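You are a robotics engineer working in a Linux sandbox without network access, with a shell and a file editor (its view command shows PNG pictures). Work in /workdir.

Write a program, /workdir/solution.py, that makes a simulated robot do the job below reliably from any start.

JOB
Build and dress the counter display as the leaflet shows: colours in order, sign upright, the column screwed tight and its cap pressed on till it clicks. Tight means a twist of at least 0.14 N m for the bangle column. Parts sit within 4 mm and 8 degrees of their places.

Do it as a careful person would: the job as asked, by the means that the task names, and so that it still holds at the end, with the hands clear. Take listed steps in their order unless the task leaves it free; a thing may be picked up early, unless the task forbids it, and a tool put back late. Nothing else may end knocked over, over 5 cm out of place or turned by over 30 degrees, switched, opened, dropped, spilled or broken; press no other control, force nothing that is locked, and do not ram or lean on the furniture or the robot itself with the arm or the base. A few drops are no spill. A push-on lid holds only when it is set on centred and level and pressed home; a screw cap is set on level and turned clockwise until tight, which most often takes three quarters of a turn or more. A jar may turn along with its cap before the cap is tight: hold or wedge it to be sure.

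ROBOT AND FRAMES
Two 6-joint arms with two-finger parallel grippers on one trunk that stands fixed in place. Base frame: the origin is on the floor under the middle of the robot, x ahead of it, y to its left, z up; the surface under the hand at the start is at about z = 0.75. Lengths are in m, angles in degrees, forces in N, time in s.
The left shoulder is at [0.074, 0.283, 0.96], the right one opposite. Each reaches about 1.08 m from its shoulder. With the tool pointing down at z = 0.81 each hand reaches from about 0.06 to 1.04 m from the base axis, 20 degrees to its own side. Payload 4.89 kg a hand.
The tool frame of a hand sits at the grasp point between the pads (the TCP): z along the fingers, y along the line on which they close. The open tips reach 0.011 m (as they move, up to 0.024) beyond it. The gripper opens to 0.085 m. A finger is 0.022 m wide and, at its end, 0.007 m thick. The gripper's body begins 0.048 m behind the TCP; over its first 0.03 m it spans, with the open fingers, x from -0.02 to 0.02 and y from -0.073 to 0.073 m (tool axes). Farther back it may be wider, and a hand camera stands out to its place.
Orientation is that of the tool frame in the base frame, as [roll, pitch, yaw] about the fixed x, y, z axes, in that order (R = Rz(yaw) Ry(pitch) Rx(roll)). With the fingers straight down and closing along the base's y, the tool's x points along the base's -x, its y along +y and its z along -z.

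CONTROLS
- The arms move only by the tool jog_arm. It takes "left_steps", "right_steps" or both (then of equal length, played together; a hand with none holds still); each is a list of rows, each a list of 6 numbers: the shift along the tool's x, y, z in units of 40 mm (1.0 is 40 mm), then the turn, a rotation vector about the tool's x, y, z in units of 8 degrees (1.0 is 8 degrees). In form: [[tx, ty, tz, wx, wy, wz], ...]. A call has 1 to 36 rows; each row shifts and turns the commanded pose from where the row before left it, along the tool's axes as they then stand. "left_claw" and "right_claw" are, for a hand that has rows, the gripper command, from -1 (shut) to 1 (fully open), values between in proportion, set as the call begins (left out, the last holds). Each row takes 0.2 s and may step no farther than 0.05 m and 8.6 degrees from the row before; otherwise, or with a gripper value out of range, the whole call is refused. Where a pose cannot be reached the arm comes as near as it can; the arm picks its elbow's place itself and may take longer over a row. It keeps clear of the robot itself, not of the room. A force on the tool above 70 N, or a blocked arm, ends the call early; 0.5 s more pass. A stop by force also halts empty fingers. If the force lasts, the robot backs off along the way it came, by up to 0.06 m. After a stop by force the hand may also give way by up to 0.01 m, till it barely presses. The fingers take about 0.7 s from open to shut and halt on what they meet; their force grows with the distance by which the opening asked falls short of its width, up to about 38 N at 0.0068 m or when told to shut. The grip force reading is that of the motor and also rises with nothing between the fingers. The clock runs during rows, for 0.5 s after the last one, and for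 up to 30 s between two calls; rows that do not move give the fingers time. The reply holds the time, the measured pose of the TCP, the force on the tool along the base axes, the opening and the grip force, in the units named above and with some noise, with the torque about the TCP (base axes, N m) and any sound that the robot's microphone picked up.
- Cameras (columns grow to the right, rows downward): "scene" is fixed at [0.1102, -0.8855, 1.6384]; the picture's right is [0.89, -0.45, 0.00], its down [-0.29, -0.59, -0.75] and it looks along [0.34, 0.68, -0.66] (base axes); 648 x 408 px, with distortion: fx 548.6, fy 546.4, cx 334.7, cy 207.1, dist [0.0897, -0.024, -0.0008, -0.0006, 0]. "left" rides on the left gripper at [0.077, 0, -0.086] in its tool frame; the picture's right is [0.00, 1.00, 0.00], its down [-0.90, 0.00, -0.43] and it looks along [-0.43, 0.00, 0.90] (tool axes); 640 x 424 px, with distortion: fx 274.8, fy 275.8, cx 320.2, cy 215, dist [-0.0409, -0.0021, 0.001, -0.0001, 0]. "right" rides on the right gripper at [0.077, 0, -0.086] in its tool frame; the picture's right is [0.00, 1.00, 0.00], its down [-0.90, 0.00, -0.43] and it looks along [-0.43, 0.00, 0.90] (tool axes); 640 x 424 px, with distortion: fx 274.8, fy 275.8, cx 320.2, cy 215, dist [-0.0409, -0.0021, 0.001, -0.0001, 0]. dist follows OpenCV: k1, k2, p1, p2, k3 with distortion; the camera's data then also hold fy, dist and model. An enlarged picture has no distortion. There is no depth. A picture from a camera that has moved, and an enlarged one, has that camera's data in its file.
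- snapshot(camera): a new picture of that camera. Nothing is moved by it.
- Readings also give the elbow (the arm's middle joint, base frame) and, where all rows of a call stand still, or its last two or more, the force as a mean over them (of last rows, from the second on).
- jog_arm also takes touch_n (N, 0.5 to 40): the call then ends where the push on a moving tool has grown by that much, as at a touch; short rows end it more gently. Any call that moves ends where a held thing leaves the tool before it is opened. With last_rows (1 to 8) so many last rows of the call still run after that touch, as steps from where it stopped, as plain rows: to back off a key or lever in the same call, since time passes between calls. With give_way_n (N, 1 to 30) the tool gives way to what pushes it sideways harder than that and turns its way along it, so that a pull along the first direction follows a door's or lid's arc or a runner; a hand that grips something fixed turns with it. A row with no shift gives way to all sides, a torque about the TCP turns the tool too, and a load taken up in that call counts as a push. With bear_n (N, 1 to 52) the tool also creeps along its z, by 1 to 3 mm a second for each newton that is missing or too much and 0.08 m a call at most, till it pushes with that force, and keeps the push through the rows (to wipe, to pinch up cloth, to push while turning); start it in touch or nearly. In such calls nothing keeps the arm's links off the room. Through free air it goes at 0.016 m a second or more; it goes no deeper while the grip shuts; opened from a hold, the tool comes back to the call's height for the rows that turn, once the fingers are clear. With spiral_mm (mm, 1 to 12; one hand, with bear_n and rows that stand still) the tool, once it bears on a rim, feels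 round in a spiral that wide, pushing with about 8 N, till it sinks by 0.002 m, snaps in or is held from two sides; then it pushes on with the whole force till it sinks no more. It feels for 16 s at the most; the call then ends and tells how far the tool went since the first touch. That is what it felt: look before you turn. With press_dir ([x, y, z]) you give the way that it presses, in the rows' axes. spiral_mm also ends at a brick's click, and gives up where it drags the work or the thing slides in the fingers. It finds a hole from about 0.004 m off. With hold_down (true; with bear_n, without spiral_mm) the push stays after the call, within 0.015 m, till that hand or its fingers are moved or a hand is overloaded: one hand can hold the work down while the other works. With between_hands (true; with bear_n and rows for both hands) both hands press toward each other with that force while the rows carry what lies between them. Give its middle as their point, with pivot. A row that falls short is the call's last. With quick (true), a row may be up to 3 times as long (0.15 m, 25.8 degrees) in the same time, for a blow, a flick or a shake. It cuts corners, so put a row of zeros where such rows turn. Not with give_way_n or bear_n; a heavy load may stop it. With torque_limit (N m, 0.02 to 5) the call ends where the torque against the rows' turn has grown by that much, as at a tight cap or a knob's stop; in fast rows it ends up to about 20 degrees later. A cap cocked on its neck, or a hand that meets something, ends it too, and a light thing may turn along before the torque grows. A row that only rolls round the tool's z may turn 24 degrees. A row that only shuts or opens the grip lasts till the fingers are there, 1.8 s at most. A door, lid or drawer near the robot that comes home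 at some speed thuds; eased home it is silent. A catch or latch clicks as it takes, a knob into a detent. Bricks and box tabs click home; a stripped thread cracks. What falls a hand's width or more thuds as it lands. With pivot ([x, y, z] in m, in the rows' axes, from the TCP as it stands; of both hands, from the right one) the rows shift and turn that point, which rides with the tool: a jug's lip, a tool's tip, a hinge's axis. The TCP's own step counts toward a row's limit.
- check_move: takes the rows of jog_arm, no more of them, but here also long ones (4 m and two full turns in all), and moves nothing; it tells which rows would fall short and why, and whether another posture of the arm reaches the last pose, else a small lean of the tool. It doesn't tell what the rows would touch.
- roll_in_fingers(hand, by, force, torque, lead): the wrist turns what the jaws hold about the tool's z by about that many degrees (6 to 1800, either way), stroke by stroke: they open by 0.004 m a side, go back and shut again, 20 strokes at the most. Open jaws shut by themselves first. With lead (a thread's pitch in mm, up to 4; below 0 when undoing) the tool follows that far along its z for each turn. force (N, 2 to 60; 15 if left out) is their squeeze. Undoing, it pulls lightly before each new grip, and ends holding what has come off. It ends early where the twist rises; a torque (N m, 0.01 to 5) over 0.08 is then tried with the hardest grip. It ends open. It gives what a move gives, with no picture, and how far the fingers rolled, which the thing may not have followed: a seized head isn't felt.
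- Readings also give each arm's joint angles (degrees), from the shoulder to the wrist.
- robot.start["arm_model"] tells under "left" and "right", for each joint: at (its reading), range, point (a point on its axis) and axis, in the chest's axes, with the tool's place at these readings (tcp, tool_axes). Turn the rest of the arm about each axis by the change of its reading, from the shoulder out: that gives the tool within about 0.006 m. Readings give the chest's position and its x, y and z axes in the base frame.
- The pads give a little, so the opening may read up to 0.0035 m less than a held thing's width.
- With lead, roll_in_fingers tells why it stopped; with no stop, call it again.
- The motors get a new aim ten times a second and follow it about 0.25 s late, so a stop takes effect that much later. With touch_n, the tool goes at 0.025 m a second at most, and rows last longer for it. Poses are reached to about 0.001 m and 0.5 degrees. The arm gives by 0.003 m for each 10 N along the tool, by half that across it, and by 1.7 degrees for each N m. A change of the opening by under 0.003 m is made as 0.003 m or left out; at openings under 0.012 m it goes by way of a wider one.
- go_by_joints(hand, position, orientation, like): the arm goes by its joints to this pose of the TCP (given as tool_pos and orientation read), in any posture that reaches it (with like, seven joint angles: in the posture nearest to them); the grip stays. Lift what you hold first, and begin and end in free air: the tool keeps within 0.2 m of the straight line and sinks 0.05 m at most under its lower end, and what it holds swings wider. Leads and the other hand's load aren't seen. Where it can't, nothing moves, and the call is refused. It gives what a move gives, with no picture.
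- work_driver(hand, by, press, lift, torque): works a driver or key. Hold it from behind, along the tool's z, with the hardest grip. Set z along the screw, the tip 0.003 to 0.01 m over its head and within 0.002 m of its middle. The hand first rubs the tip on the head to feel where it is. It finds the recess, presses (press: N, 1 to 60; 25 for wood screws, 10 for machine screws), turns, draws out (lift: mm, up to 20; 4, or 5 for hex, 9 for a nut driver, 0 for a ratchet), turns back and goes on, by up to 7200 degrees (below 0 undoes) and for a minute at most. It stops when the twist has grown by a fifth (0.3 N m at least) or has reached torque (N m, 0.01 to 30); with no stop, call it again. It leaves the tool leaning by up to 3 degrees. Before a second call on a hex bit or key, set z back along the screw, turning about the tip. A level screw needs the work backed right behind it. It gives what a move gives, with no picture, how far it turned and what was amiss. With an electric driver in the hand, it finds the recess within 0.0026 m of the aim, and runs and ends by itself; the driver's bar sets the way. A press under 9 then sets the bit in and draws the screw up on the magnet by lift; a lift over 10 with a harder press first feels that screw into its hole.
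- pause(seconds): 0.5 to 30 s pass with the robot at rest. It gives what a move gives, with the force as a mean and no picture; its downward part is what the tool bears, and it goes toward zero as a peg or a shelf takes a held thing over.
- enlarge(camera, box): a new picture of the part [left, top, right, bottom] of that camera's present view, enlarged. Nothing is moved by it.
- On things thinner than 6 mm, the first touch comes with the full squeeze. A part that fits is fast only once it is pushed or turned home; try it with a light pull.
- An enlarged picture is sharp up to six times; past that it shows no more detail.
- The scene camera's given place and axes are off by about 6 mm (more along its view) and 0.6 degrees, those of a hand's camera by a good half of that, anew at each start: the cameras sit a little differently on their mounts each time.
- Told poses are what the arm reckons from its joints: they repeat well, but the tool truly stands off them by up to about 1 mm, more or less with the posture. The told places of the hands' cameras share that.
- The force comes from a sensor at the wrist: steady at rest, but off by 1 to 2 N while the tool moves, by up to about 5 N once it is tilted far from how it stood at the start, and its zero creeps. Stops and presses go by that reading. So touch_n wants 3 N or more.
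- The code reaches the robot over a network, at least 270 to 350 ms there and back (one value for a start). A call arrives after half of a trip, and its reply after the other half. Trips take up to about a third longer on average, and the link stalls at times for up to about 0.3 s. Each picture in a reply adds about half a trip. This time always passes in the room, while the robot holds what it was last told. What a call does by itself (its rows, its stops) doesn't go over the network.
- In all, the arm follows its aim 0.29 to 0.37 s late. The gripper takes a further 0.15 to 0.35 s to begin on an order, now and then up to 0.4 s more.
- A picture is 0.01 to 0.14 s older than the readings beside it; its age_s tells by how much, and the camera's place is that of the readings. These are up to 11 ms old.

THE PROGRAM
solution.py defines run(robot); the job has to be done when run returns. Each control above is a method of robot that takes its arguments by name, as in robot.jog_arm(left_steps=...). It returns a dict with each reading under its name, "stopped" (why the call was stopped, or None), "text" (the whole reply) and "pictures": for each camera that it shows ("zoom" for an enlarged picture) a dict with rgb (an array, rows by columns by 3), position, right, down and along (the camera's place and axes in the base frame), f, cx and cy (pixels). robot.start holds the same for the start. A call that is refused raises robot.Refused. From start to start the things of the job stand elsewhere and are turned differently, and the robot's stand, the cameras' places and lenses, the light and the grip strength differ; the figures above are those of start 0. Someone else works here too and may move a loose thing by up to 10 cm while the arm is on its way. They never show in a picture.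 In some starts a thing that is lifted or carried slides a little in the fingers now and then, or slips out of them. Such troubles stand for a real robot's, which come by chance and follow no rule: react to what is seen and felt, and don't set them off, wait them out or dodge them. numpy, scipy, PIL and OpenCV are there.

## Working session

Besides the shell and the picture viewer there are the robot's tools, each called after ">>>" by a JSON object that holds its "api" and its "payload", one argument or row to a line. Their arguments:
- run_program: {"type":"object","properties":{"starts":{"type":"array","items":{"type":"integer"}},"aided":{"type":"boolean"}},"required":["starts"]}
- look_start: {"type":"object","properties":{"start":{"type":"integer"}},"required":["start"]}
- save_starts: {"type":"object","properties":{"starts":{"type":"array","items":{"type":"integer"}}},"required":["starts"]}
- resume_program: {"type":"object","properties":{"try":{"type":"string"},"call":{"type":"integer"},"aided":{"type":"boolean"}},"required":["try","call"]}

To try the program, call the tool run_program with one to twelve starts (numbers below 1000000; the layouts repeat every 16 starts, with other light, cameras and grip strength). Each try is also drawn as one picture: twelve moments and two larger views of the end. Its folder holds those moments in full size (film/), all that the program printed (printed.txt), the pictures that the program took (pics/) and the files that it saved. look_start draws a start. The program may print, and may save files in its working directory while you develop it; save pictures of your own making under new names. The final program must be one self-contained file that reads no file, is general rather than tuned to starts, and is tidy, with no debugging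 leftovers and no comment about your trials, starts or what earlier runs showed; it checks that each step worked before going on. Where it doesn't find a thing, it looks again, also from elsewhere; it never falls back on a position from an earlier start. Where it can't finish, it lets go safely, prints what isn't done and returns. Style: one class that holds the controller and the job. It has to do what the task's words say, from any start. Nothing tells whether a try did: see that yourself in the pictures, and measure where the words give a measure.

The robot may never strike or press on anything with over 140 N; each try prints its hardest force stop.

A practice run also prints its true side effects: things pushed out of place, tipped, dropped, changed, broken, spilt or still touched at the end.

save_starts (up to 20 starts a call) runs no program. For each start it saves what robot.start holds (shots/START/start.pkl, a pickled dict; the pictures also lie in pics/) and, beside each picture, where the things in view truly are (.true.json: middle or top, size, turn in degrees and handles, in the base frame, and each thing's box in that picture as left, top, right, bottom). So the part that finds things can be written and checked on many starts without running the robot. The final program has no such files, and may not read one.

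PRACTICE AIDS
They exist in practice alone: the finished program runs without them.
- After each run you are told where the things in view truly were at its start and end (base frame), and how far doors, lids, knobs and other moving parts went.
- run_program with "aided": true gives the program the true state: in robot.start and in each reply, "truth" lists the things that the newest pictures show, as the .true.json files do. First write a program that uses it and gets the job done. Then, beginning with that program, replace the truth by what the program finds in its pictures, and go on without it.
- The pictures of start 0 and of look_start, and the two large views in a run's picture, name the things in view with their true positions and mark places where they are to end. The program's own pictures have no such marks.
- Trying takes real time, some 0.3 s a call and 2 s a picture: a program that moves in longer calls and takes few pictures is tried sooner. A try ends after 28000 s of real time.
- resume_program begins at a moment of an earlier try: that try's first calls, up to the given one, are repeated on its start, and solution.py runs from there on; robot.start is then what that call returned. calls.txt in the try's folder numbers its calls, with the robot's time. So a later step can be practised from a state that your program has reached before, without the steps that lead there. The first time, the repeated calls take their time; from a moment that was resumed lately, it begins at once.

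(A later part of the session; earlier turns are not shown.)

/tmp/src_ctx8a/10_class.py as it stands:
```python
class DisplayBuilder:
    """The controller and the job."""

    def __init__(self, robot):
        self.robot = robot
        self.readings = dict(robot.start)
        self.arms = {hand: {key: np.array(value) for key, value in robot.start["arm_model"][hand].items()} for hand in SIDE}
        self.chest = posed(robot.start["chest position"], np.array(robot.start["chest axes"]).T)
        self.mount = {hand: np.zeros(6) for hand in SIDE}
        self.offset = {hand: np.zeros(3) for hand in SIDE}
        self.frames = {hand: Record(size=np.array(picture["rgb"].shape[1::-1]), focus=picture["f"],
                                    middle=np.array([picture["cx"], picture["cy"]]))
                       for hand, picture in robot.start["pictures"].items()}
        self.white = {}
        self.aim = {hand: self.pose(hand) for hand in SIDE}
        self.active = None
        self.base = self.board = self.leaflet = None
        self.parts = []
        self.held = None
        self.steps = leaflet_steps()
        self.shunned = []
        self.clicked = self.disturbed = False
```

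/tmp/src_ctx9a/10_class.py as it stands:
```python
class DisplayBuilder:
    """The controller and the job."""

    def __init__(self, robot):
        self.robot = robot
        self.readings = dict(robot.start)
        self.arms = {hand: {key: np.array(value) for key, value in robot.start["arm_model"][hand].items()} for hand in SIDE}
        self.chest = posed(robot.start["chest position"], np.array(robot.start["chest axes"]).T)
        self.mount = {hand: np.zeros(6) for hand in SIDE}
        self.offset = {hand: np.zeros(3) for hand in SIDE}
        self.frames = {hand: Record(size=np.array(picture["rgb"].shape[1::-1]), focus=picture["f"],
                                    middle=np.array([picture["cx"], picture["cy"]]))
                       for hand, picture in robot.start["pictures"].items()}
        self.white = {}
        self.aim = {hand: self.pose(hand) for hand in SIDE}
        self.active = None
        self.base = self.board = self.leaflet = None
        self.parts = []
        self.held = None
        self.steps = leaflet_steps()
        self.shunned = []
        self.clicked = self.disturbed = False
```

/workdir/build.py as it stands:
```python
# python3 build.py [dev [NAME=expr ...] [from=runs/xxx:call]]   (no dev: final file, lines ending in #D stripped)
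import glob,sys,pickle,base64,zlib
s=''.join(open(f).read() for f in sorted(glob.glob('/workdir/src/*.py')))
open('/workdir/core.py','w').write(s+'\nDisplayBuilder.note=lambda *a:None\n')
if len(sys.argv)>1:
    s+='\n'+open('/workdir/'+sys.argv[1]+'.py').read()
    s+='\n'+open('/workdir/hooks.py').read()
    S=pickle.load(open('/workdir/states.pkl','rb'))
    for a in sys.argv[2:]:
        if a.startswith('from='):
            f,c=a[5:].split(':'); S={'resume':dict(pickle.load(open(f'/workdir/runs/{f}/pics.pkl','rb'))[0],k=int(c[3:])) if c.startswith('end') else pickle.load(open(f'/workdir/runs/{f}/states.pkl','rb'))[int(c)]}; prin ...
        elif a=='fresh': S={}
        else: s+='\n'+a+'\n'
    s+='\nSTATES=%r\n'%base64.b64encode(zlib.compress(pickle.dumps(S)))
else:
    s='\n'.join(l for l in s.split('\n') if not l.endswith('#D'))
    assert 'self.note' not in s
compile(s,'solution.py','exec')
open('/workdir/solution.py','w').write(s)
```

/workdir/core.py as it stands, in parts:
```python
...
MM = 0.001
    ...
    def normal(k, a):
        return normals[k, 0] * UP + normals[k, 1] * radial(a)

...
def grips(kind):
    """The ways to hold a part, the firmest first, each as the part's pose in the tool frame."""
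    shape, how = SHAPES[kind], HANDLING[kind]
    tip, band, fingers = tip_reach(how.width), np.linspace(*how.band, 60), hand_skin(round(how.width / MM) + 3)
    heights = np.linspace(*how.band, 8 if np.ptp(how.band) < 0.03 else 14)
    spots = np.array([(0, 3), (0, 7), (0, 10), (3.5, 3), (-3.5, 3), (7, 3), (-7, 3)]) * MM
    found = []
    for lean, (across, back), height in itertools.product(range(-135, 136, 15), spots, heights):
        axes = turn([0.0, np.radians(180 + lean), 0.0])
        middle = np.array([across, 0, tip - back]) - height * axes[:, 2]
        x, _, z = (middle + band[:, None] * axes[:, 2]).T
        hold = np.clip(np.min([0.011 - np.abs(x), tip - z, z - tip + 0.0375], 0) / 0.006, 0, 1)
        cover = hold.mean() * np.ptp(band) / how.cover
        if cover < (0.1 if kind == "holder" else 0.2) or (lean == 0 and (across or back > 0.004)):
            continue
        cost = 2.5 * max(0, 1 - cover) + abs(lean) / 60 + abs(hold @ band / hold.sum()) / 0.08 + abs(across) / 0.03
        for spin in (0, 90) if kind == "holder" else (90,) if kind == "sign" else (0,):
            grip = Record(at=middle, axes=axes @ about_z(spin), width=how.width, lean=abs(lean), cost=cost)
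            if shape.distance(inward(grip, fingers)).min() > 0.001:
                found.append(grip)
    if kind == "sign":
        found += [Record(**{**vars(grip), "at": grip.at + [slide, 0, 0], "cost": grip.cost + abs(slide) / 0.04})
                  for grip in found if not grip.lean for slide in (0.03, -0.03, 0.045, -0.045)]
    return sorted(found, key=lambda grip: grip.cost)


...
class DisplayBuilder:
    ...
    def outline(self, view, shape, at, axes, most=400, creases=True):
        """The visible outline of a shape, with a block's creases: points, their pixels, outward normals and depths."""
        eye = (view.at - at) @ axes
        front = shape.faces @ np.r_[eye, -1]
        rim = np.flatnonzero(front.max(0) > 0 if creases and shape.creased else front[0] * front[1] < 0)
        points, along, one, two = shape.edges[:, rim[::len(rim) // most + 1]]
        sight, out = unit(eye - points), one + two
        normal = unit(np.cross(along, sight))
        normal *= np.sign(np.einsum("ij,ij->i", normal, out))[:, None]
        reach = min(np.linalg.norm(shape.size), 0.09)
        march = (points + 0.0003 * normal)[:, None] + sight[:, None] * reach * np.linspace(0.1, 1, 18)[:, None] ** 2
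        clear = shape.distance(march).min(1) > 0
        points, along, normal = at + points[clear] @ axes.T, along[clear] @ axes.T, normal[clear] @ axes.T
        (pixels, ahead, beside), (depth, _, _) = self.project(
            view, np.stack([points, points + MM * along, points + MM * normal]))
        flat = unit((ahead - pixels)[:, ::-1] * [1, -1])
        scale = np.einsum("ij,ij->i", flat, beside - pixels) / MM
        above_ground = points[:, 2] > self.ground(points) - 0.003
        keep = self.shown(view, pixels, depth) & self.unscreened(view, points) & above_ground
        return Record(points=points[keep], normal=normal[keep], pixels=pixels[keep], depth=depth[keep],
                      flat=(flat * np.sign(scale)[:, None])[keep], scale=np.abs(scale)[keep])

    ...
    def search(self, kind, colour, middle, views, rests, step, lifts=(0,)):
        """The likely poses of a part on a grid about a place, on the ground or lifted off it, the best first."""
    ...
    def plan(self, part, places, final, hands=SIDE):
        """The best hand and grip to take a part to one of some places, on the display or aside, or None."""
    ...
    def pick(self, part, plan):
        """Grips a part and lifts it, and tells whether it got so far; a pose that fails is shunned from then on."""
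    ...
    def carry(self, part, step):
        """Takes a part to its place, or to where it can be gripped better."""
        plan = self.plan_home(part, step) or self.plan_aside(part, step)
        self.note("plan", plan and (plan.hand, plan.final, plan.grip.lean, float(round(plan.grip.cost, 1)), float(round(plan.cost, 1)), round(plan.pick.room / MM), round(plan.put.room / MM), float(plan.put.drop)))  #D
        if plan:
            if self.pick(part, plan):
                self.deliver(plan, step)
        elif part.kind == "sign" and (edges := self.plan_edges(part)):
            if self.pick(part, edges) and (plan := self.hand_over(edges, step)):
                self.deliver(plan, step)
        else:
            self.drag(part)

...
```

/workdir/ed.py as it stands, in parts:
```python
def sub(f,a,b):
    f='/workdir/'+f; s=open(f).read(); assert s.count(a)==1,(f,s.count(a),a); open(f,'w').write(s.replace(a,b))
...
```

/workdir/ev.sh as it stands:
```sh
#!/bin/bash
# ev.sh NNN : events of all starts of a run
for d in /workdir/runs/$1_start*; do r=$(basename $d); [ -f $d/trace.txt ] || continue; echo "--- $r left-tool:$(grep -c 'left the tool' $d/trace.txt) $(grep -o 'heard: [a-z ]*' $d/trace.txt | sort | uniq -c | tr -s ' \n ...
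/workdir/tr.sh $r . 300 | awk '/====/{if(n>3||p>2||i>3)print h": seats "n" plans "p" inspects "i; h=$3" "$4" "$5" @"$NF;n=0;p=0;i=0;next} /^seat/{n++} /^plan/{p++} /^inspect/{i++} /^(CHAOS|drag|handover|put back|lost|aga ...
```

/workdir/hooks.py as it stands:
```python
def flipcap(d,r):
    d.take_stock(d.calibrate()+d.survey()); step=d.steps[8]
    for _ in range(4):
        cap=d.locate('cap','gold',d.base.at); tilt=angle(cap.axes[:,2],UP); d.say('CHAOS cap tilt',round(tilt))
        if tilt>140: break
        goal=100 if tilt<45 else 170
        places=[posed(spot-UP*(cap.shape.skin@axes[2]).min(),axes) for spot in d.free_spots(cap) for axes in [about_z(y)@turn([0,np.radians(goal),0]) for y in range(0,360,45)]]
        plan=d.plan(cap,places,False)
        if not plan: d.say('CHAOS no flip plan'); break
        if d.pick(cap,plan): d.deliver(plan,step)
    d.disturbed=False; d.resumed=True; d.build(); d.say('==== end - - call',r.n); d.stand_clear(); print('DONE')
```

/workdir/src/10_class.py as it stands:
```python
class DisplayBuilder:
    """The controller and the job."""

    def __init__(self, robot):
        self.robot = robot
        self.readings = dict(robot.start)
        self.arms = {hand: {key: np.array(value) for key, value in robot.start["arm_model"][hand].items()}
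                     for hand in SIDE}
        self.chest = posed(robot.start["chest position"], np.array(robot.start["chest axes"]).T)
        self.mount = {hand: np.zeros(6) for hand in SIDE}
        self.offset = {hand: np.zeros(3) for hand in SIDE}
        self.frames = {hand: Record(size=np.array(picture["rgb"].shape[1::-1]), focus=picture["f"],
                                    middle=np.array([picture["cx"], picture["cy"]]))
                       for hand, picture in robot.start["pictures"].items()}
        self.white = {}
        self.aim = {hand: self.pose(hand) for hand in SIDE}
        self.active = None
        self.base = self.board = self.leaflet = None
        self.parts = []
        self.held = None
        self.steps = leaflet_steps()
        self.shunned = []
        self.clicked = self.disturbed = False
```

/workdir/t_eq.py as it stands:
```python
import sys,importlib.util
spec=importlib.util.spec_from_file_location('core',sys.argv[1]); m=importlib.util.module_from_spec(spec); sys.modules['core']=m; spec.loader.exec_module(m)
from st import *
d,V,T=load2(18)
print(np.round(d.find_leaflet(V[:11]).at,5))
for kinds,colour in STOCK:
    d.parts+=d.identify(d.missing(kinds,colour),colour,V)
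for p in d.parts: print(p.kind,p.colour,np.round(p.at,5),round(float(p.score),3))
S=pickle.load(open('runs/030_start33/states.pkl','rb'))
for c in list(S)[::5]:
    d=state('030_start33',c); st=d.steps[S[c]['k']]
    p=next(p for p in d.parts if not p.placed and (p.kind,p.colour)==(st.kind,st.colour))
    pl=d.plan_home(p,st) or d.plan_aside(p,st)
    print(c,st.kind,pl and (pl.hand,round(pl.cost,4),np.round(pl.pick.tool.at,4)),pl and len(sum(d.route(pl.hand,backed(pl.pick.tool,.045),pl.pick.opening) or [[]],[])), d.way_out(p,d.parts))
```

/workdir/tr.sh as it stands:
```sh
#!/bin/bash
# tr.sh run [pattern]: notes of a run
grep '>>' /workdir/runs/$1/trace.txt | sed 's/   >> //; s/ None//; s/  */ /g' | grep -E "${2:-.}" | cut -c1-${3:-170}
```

>>> {"api": "run_program", "payload": {
  "starts": [64,65,66,67,74,75],
  "aided": true
}}

```text
start 64: the program ran to its end; ended at 3643 s after 1359 calls; force stops 0; side effects: none; picture: runs/038_start64/film.png
truly, at the start (base frame, m): short ring post middle [0.754, 0.304, 0.788], turned 121.0 degrees; resin ring middle [0.695, 0.439, 0.755], turned 180.0 degrees; medium ring post middle [0.784, 0.223, 0.766], turned 24.0 degrees; resin ring middle [0.517, 0.189, 0.767], turned -147.0 degrees; tall ring post middle [0.527, 0.34, 0.802], turned -154.0 degrees; resin ring middle [0.634, 0.43, 0.761], turned 22.0 degrees; medium ring post middle [0.758, 0.106, 0.795], turned -136.0 degrees; resin ring middle [0.414, 0.202, 0.755], turned -85.0 degrees; short ring post middle [0.66, 0.251, 0.79], turned -90.0 degrees; resin ring middle [0.778, 0.412, 0.755], turned -86.0 degrees; sign holder middle [0.66, 0.37, 0.812], turned -90.0 degrees; sign holder middle [0.66, 0.31, 0.812], turned -90.0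 degrees; display sign middle [0.495, 0.05, 0.794], turned -90.0 degrees; small resin bangle middle [0.62, -0.26, 0.769], turned -90.0 degrees; small resin bangle middle [0.461, -0.165, 0.769], turned -129.0 degrees; small resin bangle middle [0.54, -0.302, 0.769], turned 76.0 degrees
truly, at the end (base frame, m): short ring post middle [0.605, 0.0, 0.796], turned 107.0 degrees; resin ring middle [0.605, 0.176, 0.801], turned -67.0 degrees; medium ring post middle [0.605, 0.044, 0.803], turned 79.0 degrees; resin ring middle [0.604, 0.132, 0.815], turned -108.0 degrees; tall ring post middle [0.605, 0.089, 0.81], turned -34.0 degrees; resin ring middle [0.604, 0.089, 0.829], turned -32.0 degrees; medium ring post middle [0.605, 0.133, 0.803], turned 44.0 degrees; resin ring middle [0.605, 0.044, 0.815], turned -42.0 degrees; short ring post middle [0.605, 0.177, 0.796], turned 63.0 degrees; resin ring middle [0.605, 0.0, 0.801], turned -143.0 degrees; sign holder middle [0.69, 0.011, 0.818], turned -90.0 degrees; sign holder middle [0.691, 0.166, 0.818], turned -90.0 degrees; display sign middle [0.69, 0.088, 0.876], turned -90.0 degrees; small resin bangle middle [0.65, -0.056, 0.789], turned -89.0 degrees; small resin bangle middle [0.649, -0.056, 0.803], turned -132.0 degrees; small resin bangle middle [0.65, -0.056, 0.817], turned 73.0 degrees
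DONE
calls 1359 cpu 1005 time 3643.1

start 65: the program ran to its end; ended at 3516 s after 1420 calls; force stops 0; side effects: none; picture: runs/038_start65/film.png
truly, at the start (base frame, m): short ring post middle [0.565, 0.237, 0.79], turned -90.0 degrees; resin ring middle [0.461, 0.249, 0.767], turned 97.0 degrees; medium ring post middle [0.662, 0.243, 0.783], turned -33.0 degrees; resin ring middle [0.31, 0.294, 0.767], turned -97.0 degrees; tall ring post middle [0.401, 0.299, 0.802], turned 77.0 degrees; resin ring middle [0.281, 0.205, 0.755], turned 6.0 degrees; medium ring post middle [0.614, 0.139, 0.795], turned 172.0 degrees; resin ring middle [0.342, 0.129, 0.767], turned -161.0 degrees; short ring post middle [0.609, 0.084, 0.788], turned -131.0 degrees; resin ring middle [0.435, 0.171, 0.767], turned -141.0 degrees; sign holder middle [0.51, 0.27, 0.812], turned -90.0 degrees; sign holder middle [0.51, 0.21, 0.812], turned -90.0 degrees; display sign middle [0.345, -0.05, 0.794], turned -90.0 degrees; small resin bangle middle [0.47, -0.36, 0.769], turned -90.0 degrees; small resin bangle middle [0.287, -0.209, 0.766], turned -84.0 degrees; small resin bangle middle [0.322, -0.328, 0.769], turned 116.0 degrees
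truly, at the end (base frame, m): short ring post middle [0.455, -0.101, 0.796], turned -97.0 degrees; resin ring middle [0.454, 0.076, 0.801], turned 55.0 degrees; medium ring post middle [0.455, -0.057, 0.803], turned -73.0 degrees; resin ring middle [0.454, 0.031, 0.815], turned -146.0 degrees; tall ring post middle [0.455, -0.013, 0.81], turned 34.0 degrees; resin ring middle [0.455, -0.013, 0.829], turned 2.0 degrees; medium ring post middle [0.455, 0.031, 0.803], turned 125.0 degrees; resin ring middle [0.455, -0.057, 0.815], turned 133.0 degrees; short ring post middle [0.455, 0.075, 0.796], turned -100.0 degrees; resin ring middle [0.456, -0.1, 0.801], turned -19.0 degrees; sign holder middle [0.54, -0.092, 0.818], turned -90.0 degrees; sign holder middle [0.54, 0.065, 0.818], turned -90.0 degrees; display sign middle [0.54, -0.012, 0.876], turned -90.0 degrees; small resin bangle middle [0.5, -0.157, 0.789], turned -100.0 degrees; small resin bangle middle [0.501, -0.157, 0.803], turned -84.0 degrees; small resin bangle middle [0.5, -0.157, 0.817], turned 88.0 degrees
DONE
calls 1420 cpu 466 time 3516.0

start 66: the program ran to its end; ended at 3140 s after 1180 calls; force stops 0; side effects: none; picture: runs/038_start66/film.png
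truly, at the start (base frame, m): short ring post middle [0.515, 0.294, 0.79], turned -75.0 degrees; resin ring middle [0.527, 0.413, 0.767], turned -71.0 degrees; medium ring post middle [0.556, 0.277, 0.795], turned -70.0 degrees; resin ring middle [0.32, 0.251, 0.767], turned 142.0 degrees; tall ring post middle [0.378, 0.242, 0.802], turned -167.0 degrees; resin ring middle [0.239, 0.298, 0.763], turned 60.0 degrees; medium ring post middle [0.6, 0.302, 0.783], turned 150.0 degrees; resin ring middle [0.251, 0.127, 0.767], turned 131.0 degrees; short ring post middle [0.55, 0.163, 0.788], turned -84.0 degrees; resin ring middle [0.267, 0.196, 0.767], turned 141.0 degrees; sign holder middle [0.46, 0.37, 0.812], turned -90.0 degrees; sign holder middle [0.46, 0.31, 0.812], turned -90.0 degrees; display sign middle [0.295, 0.05, 0.794], turned -90.0 degrees; small resin bangle middle [0.314, -0.186, 0.769], turned -89.0 degrees; small resin bangle middle [0.238, -0.159, 0.767], turned -93.0 degrees; small resin bangle middle [0.263, -0.27, 0.769], turned -11.0 degrees
truly, at the end (base frame, m): short ring post middle [0.405, -0.002, 0.796], turned -95.0 degrees; resin ring middle [0.405, 0.175, 0.801], turned -105.0 degrees; medium ring post middle [0.405, 0.13, 0.803], turned -27.0 degrees; resin ring middle [0.405, 0.131, 0.815], turned -171.0 degrees; tall ring post middle [0.405, 0.087, 0.81], turned -128.0 degrees; resin ring middle [0.406, 0.088, 0.829], turned 53.0 degrees; medium ring post middle [0.405, 0.043, 0.803], turned -165.0 degrees; resin ring middle [0.405, 0.043, 0.815], turned 178.0 degrees; short ring post middle [0.405, 0.175, 0.796], turned -41.0 degrees; resin ring middle [0.405, -0.003, 0.801], turned 92.0 degrees; sign holder middle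 [0.491, 0.009, 0.818], turned -90.0 degrees; sign holder middle [0.49, 0.165, 0.818], turned -90.0 degrees; display sign middle [0.491, 0.087, 0.876], turned -90.0 degrees; small resin bangle middle [0.451, -0.057, 0.789], turned -91.0 degrees; small resin bangle middle [0.451, -0.057, 0.803], turned -144.0 degrees; small resin bangle middle [0.45, -0.057, 0.817], turned -8.0 degrees
DONE
calls 1180 cpu 652 time 3139.9

start 67: the program ran to its end; ended at 2768 s after 1072 calls; force stops 0; side effects: none; picture: runs/038_start67/film.png
truly, at the start (base frame, m): short ring post middle [0.661, 0.045, 0.788], turned 10.0 degrees; resin ring middle [0.339, -0.008, 0.763], turned 27.0 degrees; medium ring post middle [0.678, 0.285, 0.783], turned 169.0 degrees; resin ring middle [0.333, 0.271, 0.763], turned -94.0 degrees; tall ring post middle [0.635, 0.399, 0.763], turned 0.0 degrees; resin ring middle [0.337, 0.21, 0.762], turned 121.0 degrees; medium ring post middle [0.648, 0.234, 0.795], turned -13.0 degrees; resin ring middle [0.506, 0.389, 0.755], turned 5.0 degrees; short ring post middle [0.645, 0.152, 0.788], turned -3.0 degrees; resin ring middle [0.402, 0.359, 0.767], turned 69.0 degrees; sign holder middle [0.56, 0.32, 0.812], turned -90.0 degrees; sign holder middle [0.56, 0.26, 0.812], turned -90.0 degrees; display sign middle [0.395, 0.0, 0.794], turned -90.0 degrees; small resin bangle middle [0.34, -0.166, 0.767], turned 115.0 degrees; small resin bangle middle [0.369, -0.336, 0.769], turned 136.0 degrees; small resin bangle middle [0.486, -0.34, 0.769], turned -135.0 degrees
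truly, at the end (base frame, m): short ring post middle [0.504, -0.049, 0.796], turned -137.0 degrees; resin ring middle [0.504, 0.126, 0.801], turned 93.0 degrees; medium ring post middle [0.504, -0.006, 0.803], turned -153.0 degrees; resin ring middle [0.505, 0.082, 0.815], turned 166.0 degrees; tall ring post middle [0.504, 0.038, 0.81], turned 170.0 degrees; resin ring middle [0.504, 0.038, 0.829], turned -161.0 degrees; medium ring post middle [0.505, 0.082, 0.803], turned 36.0 degrees; resin ring middle [0.503, -0.006, 0.815], turned 95.0 degrees; short ring post middle [0.505, 0.126, 0.796], turned 95.0 degrees; resin ring middle [0.503, -0.05, 0.801], turned 20.0 degrees; sign holder middle [0.59, -0.04, 0.818], turned -91.0 degrees; sign holder middle [0.591, 0.116, 0.818], turned -91.0 degrees; display sign middle [0.59, 0.038, 0.876], turned -90.0 degrees; small resin bangle middle [0.549, -0.106, 0.789], turned 118.0 degrees; small resin bangle middle [0.55, -0.105, 0.803], turned 142.0 degrees; small resin bangle middle [0.55, -0.106, 0.817], turned -137.0 degrees
DONE
calls 1072 cpu 407 time 2767.4

start 74: the program ran to its end; ended at 4010 s after 1589 calls; force stops 0; side effects: none; picture: runs/038_start74/film.png
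truly, at the start (base frame, m): short ring post middle [0.712, 0.242, 0.788], turned 111.0 degrees; resin ring middle [0.45, 0.306, 0.767], turned -116.0 degrees; medium ring post middle [0.665, 0.201, 0.797], turned -90.0 degrees; resin ring middle [0.4, 0.328, 0.767], turned 54.0 degrees; tall ring post middle [0.572, 0.186, 0.802], turned 101.0 degrees; resin ring middle [0.496, 0.314, 0.767], turned -15.0 degrees; medium ring post middle [0.707, 0.285, 0.795], turned 106.0 degrees; resin ring middle [0.449, 0.156, 0.767], turned 151.0 degrees; short ring post middle [0.721, 0.148, 0.776], turned -10.0 degrees; resin ring middle [0.631, 0.376, 0.763], turned 48.0 degrees; sign holder middle [0.61, 0.32, 0.812], turned -90.0 degrees; sign holder middle [0.61, 0.26, 0.812], turned -90.0 degrees; display sign middle [0.445, 0.0, 0.794], turned -90.0 degrees; small resin bangle middle [0.533, -0.384, 0.765], turned -141.0 degrees; small resin bangle middle [0.401, -0.226, 0.769], turned -92.0 degrees; small resin bangle middle [0.43, -0.34, 0.769], turned -155.0 degrees
truly, at the end (base frame, m): short ring post middle [0.555, -0.051, 0.796], turned 177.0 degrees; resin ring middle [0.554, 0.125, 0.801], turned -152.0 degrees; medium ring post middle [0.555, 0.081, 0.803], turned -141.0 degrees; resin ring middle [0.555, 0.08, 0.815], turned 8.0 degrees; tall ring post middle [0.555, 0.037, 0.81], turned 77.0 degrees; resin ring middle [0.555, 0.036, 0.829], turned 0.0 degrees; medium ring post middle [0.555, -0.007, 0.803], turned 55.0 degrees; resin ring middle [0.555, -0.007, 0.815], turned 106.0 degrees; short ring post middle [0.555, 0.125, 0.796], turned 27.0 degrees; resin ring middle [0.554, -0.051, 0.801], turned -125.0 degrees; sign holder middle [0.64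, -0.041, 0.818], turned -90.0 degrees; sign holder middle [0.64, 0.115, 0.818], turned -90.0 degrees; display sign middle [0.64, 0.036, 0.876], turned -90.0 degrees; small resin bangle middle [0.599, -0.107, 0.789], turned -56.0 degrees; small resin bangle middle [0.599, -0.108, 0.803], turned -90.0 degrees; small resin bangle middle [0.6, -0.106, 0.817], turned -156.0 degrees
DONE
calls 1589 cpu 738 time 4010.0

start 75: the program ran to its end; ended at 3243 s after 1294 calls; force stops 0; side effects: none; picture: runs/038_start75/film.png
truly, at the start (base frame, m): short ring post middle [0.713, 0.295, 0.776], turned -123.0 degrees; resin ring middle [0.493, 0.403, 0.767], turned 31.0 degrees; medium ring post middle [0.703, 0.219, 0.761], turned -83.0 degrees; resin ring middle [0.324, 0.155, 0.755], turned 6.0 degrees; tall ring post middle [0.511, 0.236, 0.802], turned 34.0 degrees; resin ring middle [0.448, 0.4, 0.767], turned -95.0 degrees; medium ring post middle [0.655, 0.311, 0.795], turned 48.0 degrees; resin ring middle [0.331, 0.043, 0.755], turned 57.0 degrees; short ring post middle [0.652, 0.062, 0.788], turned -126.0 degrees; resin ring middle [0.387, 0.372, 0.767], turned 165.0 degrees; sign holder middle [0.56, 0.37, 0.812], turned -90.0 degrees; sign holder middle [0.56, 0.31, 0.812], turned -90.0 degrees; display sign middle [0.395, 0.05, 0.794], turned -90.0 degrees; small resin bangle middle [0.458, -0.304, 0.769], turned -140.0 degrees; small resin bangle middle [0.331, -0.187, 0.765], turned -164.0 degrees; small resin bangle middle [0.357, -0.332, 0.764], turned 2.0 degrees
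truly, at the end (base frame, m): short ring post middle [0.504, 0.0, 0.796], turned -139.0 degrees; resin ring middle [0.505, 0.176, 0.801], turned -10.0 degrees; medium ring post middle [0.504, 0.044, 0.803], turned -115.0 degrees; resin ring middle [0.504, 0.131, 0.815], turned 51.0 degrees; tall ring post middle [0.505, 0.088, 0.81], turned -7.0 degrees; resin ring middle [0.504, 0.088, 0.829], turned -141.0 degrees; medium ring post middle [0.504, 0.132, 0.803], turned -4.0 degrees; resin ring middle [0.505, 0.043, 0.815], turned 98.0 degrees; short ring post middle [0.505, 0.175, 0.796], turned 141.0 degrees; resin ring middle [0.503, 0.001, 0.801], turned 102.0 degrees; sign holder middle [0.59, 0.009, 0.818], turned -90.0 degrees; sign holder middle [0.59, 0.166, 0.818], turned -90.0 degrees; display sign middle [0.59, 0.089, 0.876], turned 90.0 degrees; small resin bangle middle [0.55, -0.056, 0.789], turned -141.0 degrees; small resin bangle middle [0.55, -0.056, 0.803], turned -167.0 degrees; small resin bangle middle [0.55, -0.056, 0.817], turned -54.0 degrees
DONE
calls 1294 cpu 533 time 3242.5
```

```bash
cd /workdir; ./ev.sh 038 | cut -c1-120 | grep -v "^: inspect" | head -150
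```

```text
--- 038_start64 left-tool:0  1 heard: snap 1 heard: thud 
: CHAOS cap tilt 0
: CHAOS cap tilt 180
: seats 1 plans  inspects 4
3 column white @182: CHAOS drop 3 14 [-139. -101. 118.]
3 column white @182: lost
- - - @268: seats 1 plans 1 inspects 4
8 cap gold @474: seats 3 plans 3 inspects 5
9 short post @546: CHAOS drop 7 14 [-26. 144. 111.]
9 short post @546: lost
9 short post @546: inspect medium post white s0.23 tilt58.0 moved[-12.94 5.99 1.16]
- - - @677: seats 3 plans 3 inspects 5
13 tall post @840: CHAOS drop 11 19 [-58. 93. 124.]
13 tall post @840: lost
- - - @957: drag [-0. 20. 0.] [-28. 19. 47.]
- - - @957: drag [-0. 15. 0.] [-29. 23. 47.]
- - - @957: drag [-13. 8. 0.] [-30. 32. 47.]
- - - @957: seats 2 plans 5 inspects 12
14 ring red @1059: CHAOS drop 23 25 [-40. 124. 58.]
14 ring red @1059: lost
- - - @1131: seats 0 plans 0 inspects 6
16 ring green @1181: CHAOS drop 18 20 [-41. 37. 86.]
16 ring green @1181: lost
- - - @1253: seats 0 plans 0 inspects 6
- - - @1331: seats 0 plans 0 inspects 6
--- 038_start65 left-tool:0  1 heard: snap 4 heard: thud 
: CHAOS cap tilt 0
: CHAOS cap tilt 180
: seats 1 plans  inspects 11
3 column white @218: seats 2 plans 2 inspects 4
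6 bangle pink @401: CHAOS drop 7 15 [-114. -221. 100.]
6 bangle pink @401: lost
6 bangle pink @401: seats 0 plans 1 inspects 10
7 bangle black @542: inspect bangle black s0.45 tilt0.0 moved[ 0.62 0.01 -1.23]
8 cap gold @572: seats 6 plans 3 inspects 5
11 medium post @703: CHAOS drop 14 21 [-40. 81. 182.]
11 medium post @703: lost
11 medium post @703: seats 0 plans 1 inspects 6
- - - @790: seats 2 plans 2 inspects 6
14 ring red @901: CHAOS drop 3 15 [-33. 299. 90.]
14 ring red @901: lost
- - - @971: seats 1 plans 1 inspects 8
16 ring green @1047: CHAOS drop 15 18 [-41. 36. 89.]
16 ring green @1047: lost
16 ring green @1047: seats 0 plans 1 inspects 4
- - - @1126: seats 0 plans 0 inspects 6
17 ring blue @1153: CHAOS drop 6 16 [-123. 132. 90.]
17 ring blue @1153: lost
- - - @1224: seats 1 plans 1 inspects 8
18 ring purple @1275: CHAOS drop 9 19 [-50. 84. 89.]
18 ring purple @1275: lost
- - - @1341: seats 1 plans 1 inspects 8
- - - @1392: seats 0 plans 0 inspects 6
--- 038_start66 left-tool:0  1 heard: snap 2 heard: thud 
: CHAOS cap tilt 18
: CHAOS cap tilt 180
: seats 1 plans  inspects 4
0 holder gold @101: CHAOS drop 3 15 [ 14. 260. 132.]
0 holder gold @101: lost
3 column white @252: seats 5 plans 2 inspects 4
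4 bangle teal @370: inspect bangle teal s0.46 tilt0.2 moved[ 0.03 0.34 -0.78]
4 bangle teal @370: inspect bangle teal s0.00 tilt5.2 moved[ 1.08 -0.34 -0.86]
4 bangle teal @370: seats 1 plans 2 inspects 4
5 bangle yellow @414: CHAOS drop 5 12 [-116. -184. 92.]
5 bangle yellow @414: lost
7 bangle black @575: CHAOS drop 10 14 [ 20. -160. 119.]
7 bangle black @575: lost
8 cap gold @676: no way
8 cap gold @676: seats 3 plans 4 inspects 7
10 short post @786: CHAOS drop 23 25 [-40. -51. 38.]
10 short post @786: lost
12 medium post @892: CHAOS drop 23 25 [-40. -7. 45.]
12 medium post @892: lost
- - - @961: seats 0 plans 0 inspects 5
- - - @1152: seats 0 plans 0 inspects 6
--- 038_start67 left-tool:0  1 heard: snap 3 heard: thud 
: CHAOS cap tilt 0
: CHAOS cap tilt 180
: seats 1 plans  inspects 8
2 sign wine @178: CHAOS drop 9 16 [-39. 21. 151.]
2 sign wine @178: lost
3 column white @286: seats 2 plans 2 inspects 4
7 bangle black @479: inspect bangle black s0.39 tilt0.0 moved[ -1.05 -1.04 -13.96]
7 bangle black @479: inspect bangle black s0.42 tilt0.0 moved[-0.12 -0.07 -0. ]
8 cap gold @511: seats 3 plans 3 inspects 5
11 medium post @635: inspect medium post white s0.49 tilt0.0 moved[-0.2 0.55 -0.14] err[-0.46 0.86 -0.14] t0
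15 ring orange @759: CHAOS drop 7 21 [-171. 225. 93.]
15 ring orange @759: lost
- - - @824: inspect ring orange s0.49 tilt0.0 moved[ 0.61 0.31 -7.34] err[-0.44 1.03 -0.13] t180
- - - @824: seats 1 plans 1 inspects 8
17 ring blue @902: CHAOS drop 8 24 [-39. 290. 87.]
17 ring blue @902: lost
- - - @967: seats 1 plans 1 inspects 8
- - - @1044: seats 0 plans 0 inspects 6
--- 038_start74 left-tool:3  1 heard: snap 4 heard: thud 
: CHAOS cap tilt 0
: CHAOS cap tilt 180
: seats 1 plans  inspects 5
2 sign wine @155: CHAOS drop 2 16 [-150. 0. 96.]
2 sign wine @155: lost
- - - @223: seats 1 plans 1 inspects 4
3 column white @260: seats 2 plans 2 inspects 4
4 bangle teal @373: CHAOS drop 2 20 [ -63. -383. 71.]
4 bangle teal @373: lost
6 bangle pink @499: lost
8 cap gold @626: lost
- - - @708: inspect cap gold s0.00 tilt169.7 moved[ 1.08 -0.31 -2.53]
- - - @708: lost
- - - @708: seats 0 plans 2 inspects 4
- - - @798: seats 3 plans 3 inspects 6
13 tall post @994: CHAOS drop 2 17 [-22. 186. 99.]
13 tall post @994: lost
- - - @1064: seats 1 plans 1 inspects 7
14 ring red @1115: CHAOS drop 12 16 [-40. 125. 88.]
14 ring red @1115: lost
- - - @1188: seats 0 plans 0 inspects 6
15 ring orange @1214: CHAOS drop 16 18 [-39. 81. 71.]
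15 ring orange @1214: lost
- - - @1286: seats 0 plans 0 inspects 6
16 ring green @1312: CHAOS drop 5 18 [-92. 286. 89.]
16 ring green @1312: lost
- - - @1383: seats 1 plans 1 inspects 8
17 ring blue @1436: CHAOS drop 14 15 [-40. -7. 71.]
17 ring blue @1436: lost
- - - @1506: seats 0 plans 0 inspects 6
- - - @1560: seats 0 plans 0 inspects 6
--- 038_start75 left-tool:0  1 heard: snap 2 heard: thud 
: CHAOS cap tilt 0
: CHAOS cap tilt 179
2 sign wine @147: CHAOS drop 7 16 [-94. 11. 150.]
2 sign wine @147: lost
- - - @215: handover left [-1. 0. 17.] (np.float64(3.3), array([45., 0.,
- - - @215: seats 1 plans 1 inspects 4
3 column white @264: seats 5 plans 2 inspects 4
7 bangle black @464: CHAOS drop 7 11 [ -21. -150. 113.]
7 bangle black @464: lost
8 cap gold @569: seats 3 plans 3 inspects 5
9 short post @647: CHAOS drop 24 28 [-41. 125. 92.]
9 short post @647: lost
16 ring green @928: CHAOS drop 11 19 [-61. 150. 88.]
16 ring green @928: lost
- - - @994: seats 1 plans 1 inspects 8
17 ring blue @1046: CHAOS drop 11 14 [-39. -6. 88.]
17 ring blue @1046: lost
- - - @1118: seats 0 plans 0 inspects 6
18 ring purple @1146: CHAOS drop 9 23 [-116. 188. 89.]
18 ring purple @1146: lost
- - - @1213: seats 1 plans 1 inspects 8
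- - - @1266: seats 0 plans 0 inspects 6
```

```bash
cd /workdir; cat > t_slip.py <<'E'
import glob,re,numpy as np
for f in sorted(glob.glob('runs/0[23]*_start*/trace.txt')):
    L=open(f).read().split('\n'); run=f.split('/')[1]; step=''
    T={int(l.split()[0]):float(l.split()[1]) for l in open(f.replace('trace','calls')) if l[0].isdigit()}
    last=None
    for i,l in enumerate(L):
        if '==== step' in l: step=' '.join(l.split()[4:6])
        if '>> last' in l: last=i; what=' '.join(l.split()[2:4])
        if 'left the tool' in l and last:
            seq=[x for x in L[last:i+1] if x.startswith('#')]
            g=next((k for k,x in enumerate(seq) if 'claw' in x),0)
            P=[np.array(eval(re.search(r'p=(\[.*?\])',x)[1])) for x in seq[g:]]; n=[int(x.split()[0][1:]) for x in seq[g:]]
            print(run,what,'calls after grip',len(P)-1,'dt %.1f'%(T.get(n[-1],0)-T.get(n[0],0)),'rise %.0f'%((P[-1]-P[0])[2]*1e3),'xy %.0f'%(np.linalg.norm((P[-1]-P[0])[:2])*1e3),'rows',seq[-1].split()[3])
E
python3 t_slip.py | awk '!s[$2 $3 $9 $11 $13]++'; ls -d runs/0[23]*_start* | wc -l
```

```text
023_start25 sign wine calls after grip 2 dt 7.4 rise 111 xy 137 rows 13
023_start30 sign wine calls after grip 2 dt 6.4 rise 105 xy 21 rows 13
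027_start20 sign wine calls after grip 2 dt 7.9 rise 136 xy 73 rows 18
027_start29 sign wine calls after grip 0 dt 0.0 rise 0 xy 0 rows 3
027_start31 column white calls after grip 1 dt 3.0 rise 21 xy 0 rows 18
030_start36 column white calls after grip 2 dt 7.6 rise 106 xy 13 rows 28
031_start38 sign wine calls after grip 2 dt 6.1 rise 114 xy 1 rows 22
031_start38 sign wine calls after grip 2 dt 6.1 rise 118 xy 0 rows 22
031_start39 sign wine calls after grip 92 dt 197.7 rise 14 xy 2 rows 14
031_start42 sign wine calls after grip 2 dt 7.8 rise 139 xy 142 rows 10
031_start42 sign wine calls after grip 4 dt 14.4 rise 132 xy 38 rows 22
032_start38 sign wine calls after grip 2 dt 7.3 rise 138 xy 128 rows 10
033_start48 column white calls after grip 2 dt 6.4 rise 102 xy 1 rows 24
033_start48 medium post calls after grip 2 dt 6.2 rise 103 xy 0 rows 14
034_start52 column white calls after grip 2 dt 6.2 rise 104 xy 3 rows 12
035_start61 medium post calls after grip 2 dt 11.2 rise 168 xy 135 rows 36
035_start61 medium post calls after grip 2 dt 6.6 rise 104 xy 15 rows 26
035_start62 ring red calls after grip 2 dt 6.2 rise 103 xy 0 rows 18
035_start62 ring purple calls after grip 2 dt 7.1 rise 104 xy 96 rows 16
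035_start63 holder gold calls after grip 2 dt 6.0 rise 101 xy 1 rows 15
038_start74 bangle pink calls after grip 2 dt 7.5 rise 119 xy 181 rows 11
038_start74 cap gold calls after grip 2 dt 6.6 rise 103 xy 3 rows 23
038_start74 cap gold calls after grip 2 dt 9.8 rise 24 xy 31 rows 23
81
```

```bash
cd /workdir; python3 build.py; cmp solution.py final_v1.py.txt && echo unchanged; grep -n -B3 -A1 '^class \|# -------' solution.py | cut -c1-110; echo; grep -n '#' solution.py | grep -v '# -----' | cut -c1-125; echo; grep -n -i 'room=\|\.room\b[^(]\|open(\|pickle\|truth\|print(' solution.py; python3 - <<'E'
import re,collections,ast
s=open('/workdir/solution.py').read(); t=ast.parse(s)
kw={k.arg for n in ast.walk(t) if isinstance(n,ast.Call) and getattr(n.func,'id','') in('Record','make_shape') for k in n.keywords if k.arg}
kw|={n.attr for n in ast.walk(t) if isinstance(n,ast.Attribute) and isinstance(n.ctx,ast.Store)}
rd={n.attr for n in ast.walk(t) if isinstance(n,ast.Attribute) and isinstance(n.ctx,ast.Load)}
print('never read:',kw-rd); print('trailing ws',len(re.findall(r' +\n',s)),'triple blank',s.count('\n\n\n\n'))
E
```

```text
unchanged
442-
443-def backed(tool, distance):
444-    return shifted(tool, -distance * tool.axes[:, 2])
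445:class DisplayBuilder:
446-    """The controller and the job."""
--
466-        self.shunned = []
467-        self.clicked = self.disturbed = False
468-
469:    # ------------------------------------------------------------------ the arms
470-
--
655-        """Takes an empty hand to its own side, high over the bench."""
656-        if not any(self.fly(hand, posed([x, 0.36 * SIDE[hand], 1.1], facing(0)), 0.085) for x in (0.35, 0.
657-            raise RuntimeError(f"the {hand} arm cannot get out of the way")
658:    # ------------------------------------------------------------------ pictures
659-
--
750-        rays = self.rays(view, pixels) @ view.axes.T
751-        return view.at + rays * (height - view.at[2]) / np.minimum(rays[:, 2:], -1e-3)
752-
753:    # ------------------------------------------------------------------ the base and the calibration
754-
--
824-        counts = [sum(sight[0].hand == hand for sight in sights) for hand in SIDE]
825-        return min(counts) >= 4 and np.median(np.abs(left)) < 1.5
826-
827:    # ------------------------------------------------------------------ fitting outlines
828-
--
924-                colours += list(self.sample(cv2.blur(view.rgb, (5, 5)), [pixels])[0, self.shown(view, pixe
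925-            self.white[hand] = np.float32(np.median(colours, 0) / MAT_COLOUR)
926-
927:    # ------------------------------------------------------------------ finding the parts
928-
--
1135-                for pose in sorted(poses, key=lambda pose: -pose.score)[:12]]
1136-        return max(fits, key=lambda fit: self.agreement(fit.shape, fit.at, fit.axes, views), default=None
1137-
1138:    # ------------------------------------------------------------------ looking about
1139-
--
1221-                 for yaws in sides]
1222-        return [view for view in views if view]
1223-
1224:    # ------------------------------------------------------------------ choosing a grip
1225-
--
1374-                    options.append((merit, way * distance * MM))
1375-        return max(options, key=lambda option: option[0], default=(0, None))[1]
1376-
1377:    # ------------------------------------------------------------------ keeping track of the parts
1378-
--
1571-        vars(held).update(vars(seen))
1572-        held.tried.append(seen)
1573-
1574:    # ------------------------------------------------------------------ taking and setting down
1575-
--
1733-            self.feel(hand, shifted(self.aim[hand], -UP * entry), 12)
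1734-        return entered()
1735-
1736:    # ------------------------------------------------------------------ fastening
1737-
--
1782-        self.move(hand, shifted(top, UP * 0.03), 0.008)
1783-        return self.clicked
1784-
1785:    # ------------------------------------------------------------------ the job
1786-

21:# How far the hand keeps from a part before and after a grip, and from everything while it travels.
25:# How far the arm gives for each newton.
28:# The maps that are drawn from a picture are kept as whole numbers of this step.
31:# The hand camera's nominal mount in the tool frame; the axes are right, down and along.
35:# Places on the display, from the middle of the top face of its base.
43:# Places on the work board, from the same point.
50:# The views of the base from which a hand's camera is calibrated: a distance in m, a yaw and a slant.
53:# The views of each hand's half of the bench, and of the table beyond it: a point in m, a yaw and a slant.
60:# What the leaflet shows: bangles from the bottom up, posts and rings from left to right.
68:# The mat's red, green and blue, where the top of the base has a brightness of one.
71:# The kinds and colours to look for, those that are hardest to mistake first.
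75:# The shifts with which a part is set down again when it has landed on the rim of its hole.
80:# The heights over the display at which a fallen part may have been caught.
83:# The twist, in N m, to which the column is screwed; it has to reach 0.14.
86:# How well a fitted part has to agree with the pictures.
319:# How each kind of thing may rest: a rough choice for a sweep of the bench, and a fine one.

1255:                        best[hand] = Record(tool=tool, opening=width + spare, drop=drop, sink=0, cost=cost, room=room)
1870:                print(f"Stopped: {trouble}")
1872:        print("Not done: " + ", ".join(undone) if undone else "The display is built and dressed.")
never read: {'depth'}
trailing ws 0 triple blank 0
```

```bash
cd /workdir; grep -n 'depth=depth\[keep\]' src/30_see.py; grep -n 'room=room\|pick\.room' src/*.py | cut -c1-150; grep -n 'line\.depth\|\.depth\b' src/*.py; head -c 60 src/10_class.py | od -c | head -2; head -c 20 src/30_see.py | od -c | head -2
```

```text
191:        return Record(points=points[keep], normal=normal[keep], pixels=pixels[keep], depth=depth[keep],
src/60_plan.py:33:                        best[hand] = Record(tool=tool, opening=width + spare, drop=drop, sink=0, cost=cost, room=room)
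src/80_job.py:16:        self.note("plan", plan and (plan.hand, plan.final, plan.grip.lean, float(round(plan.grip.cost, 1)), float(round(plan.cost, 1)
0000000   c   l   a   s   s       D   i   s   p   l   a   y   B   u   i
0000020   l   d   e   r   :  \n                   "   "   "   T   h   e
0000000                   #       -   -   -   -   -   -   -   -   -   -
0000020   -   -   -   -
```

```bash
cd /workdir; python3 - <<'E'
from ed import *
sub('src/30_see.py','''        return Record(points=points[keep], normal=normal[keep], pixels=pixels[keep], depth=depth[keep],
''','''        return Record(points=points[keep], normal=normal[keep], pixels=pixels[keep],
''')
sub('src/30_see.py','''with a block's creases: points, their pixels, outward normals and depths."""''','''with a block's creases: points, their pixels, outward normals and scales."""''')
sub('src/60_plan.py','cost=cost, room=room)','cost=cost)')
sub('src/80_job.py',', round(plan.pick.room / MM), round(plan.put.room / MM)','')
sub('src/10_class.py','class DisplayBuilder:','\n\nclass DisplayBuilder:')
sub('src/30_see.py','    # ------------------------------------------------------------------ pictures','\n    # ------------------------------------------------------------------ pictures')
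E
python3 build.py; diff final_v1.py.txt solution.py; awk 'length>120' solution.py | wc -l
export OMP_NUM_THREADS=1 OPENBLAS_NUM_THREADS=1 PYTHONHASHSEED=1; python3 t_eq.py /workdir/core.py > /tmp/e2.txt 2>&1; diff /tmp/e1.txt /tmp/e2.txt && echo same; cp solution.py final_v2.py.txt
```

```text
444a445,446
> 
> 
657a660
> 
830c833
<         """The visible outline of a shape, with a block's creases: points, their pixels, outward normals and depths."""
---
>         """The visible outline of a shape, with a block's creases: points, their pixels, outward normals and scales."""
848c851
<         return Record(points=points[keep], normal=normal[keep], pixels=pixels[keep], depth=depth[keep],
---
>         return Record(points=points[keep], normal=normal[keep], pixels=pixels[keep],
1255c1258
<                         best[hand] = Record(tool=tool, opening=width + spare, drop=drop, sink=0, cost=cost, room=room)
---
>                         best[hand] = Record(tool=tool, opening=width + spare, drop=drop, sink=0, cost=cost)
0
same
```

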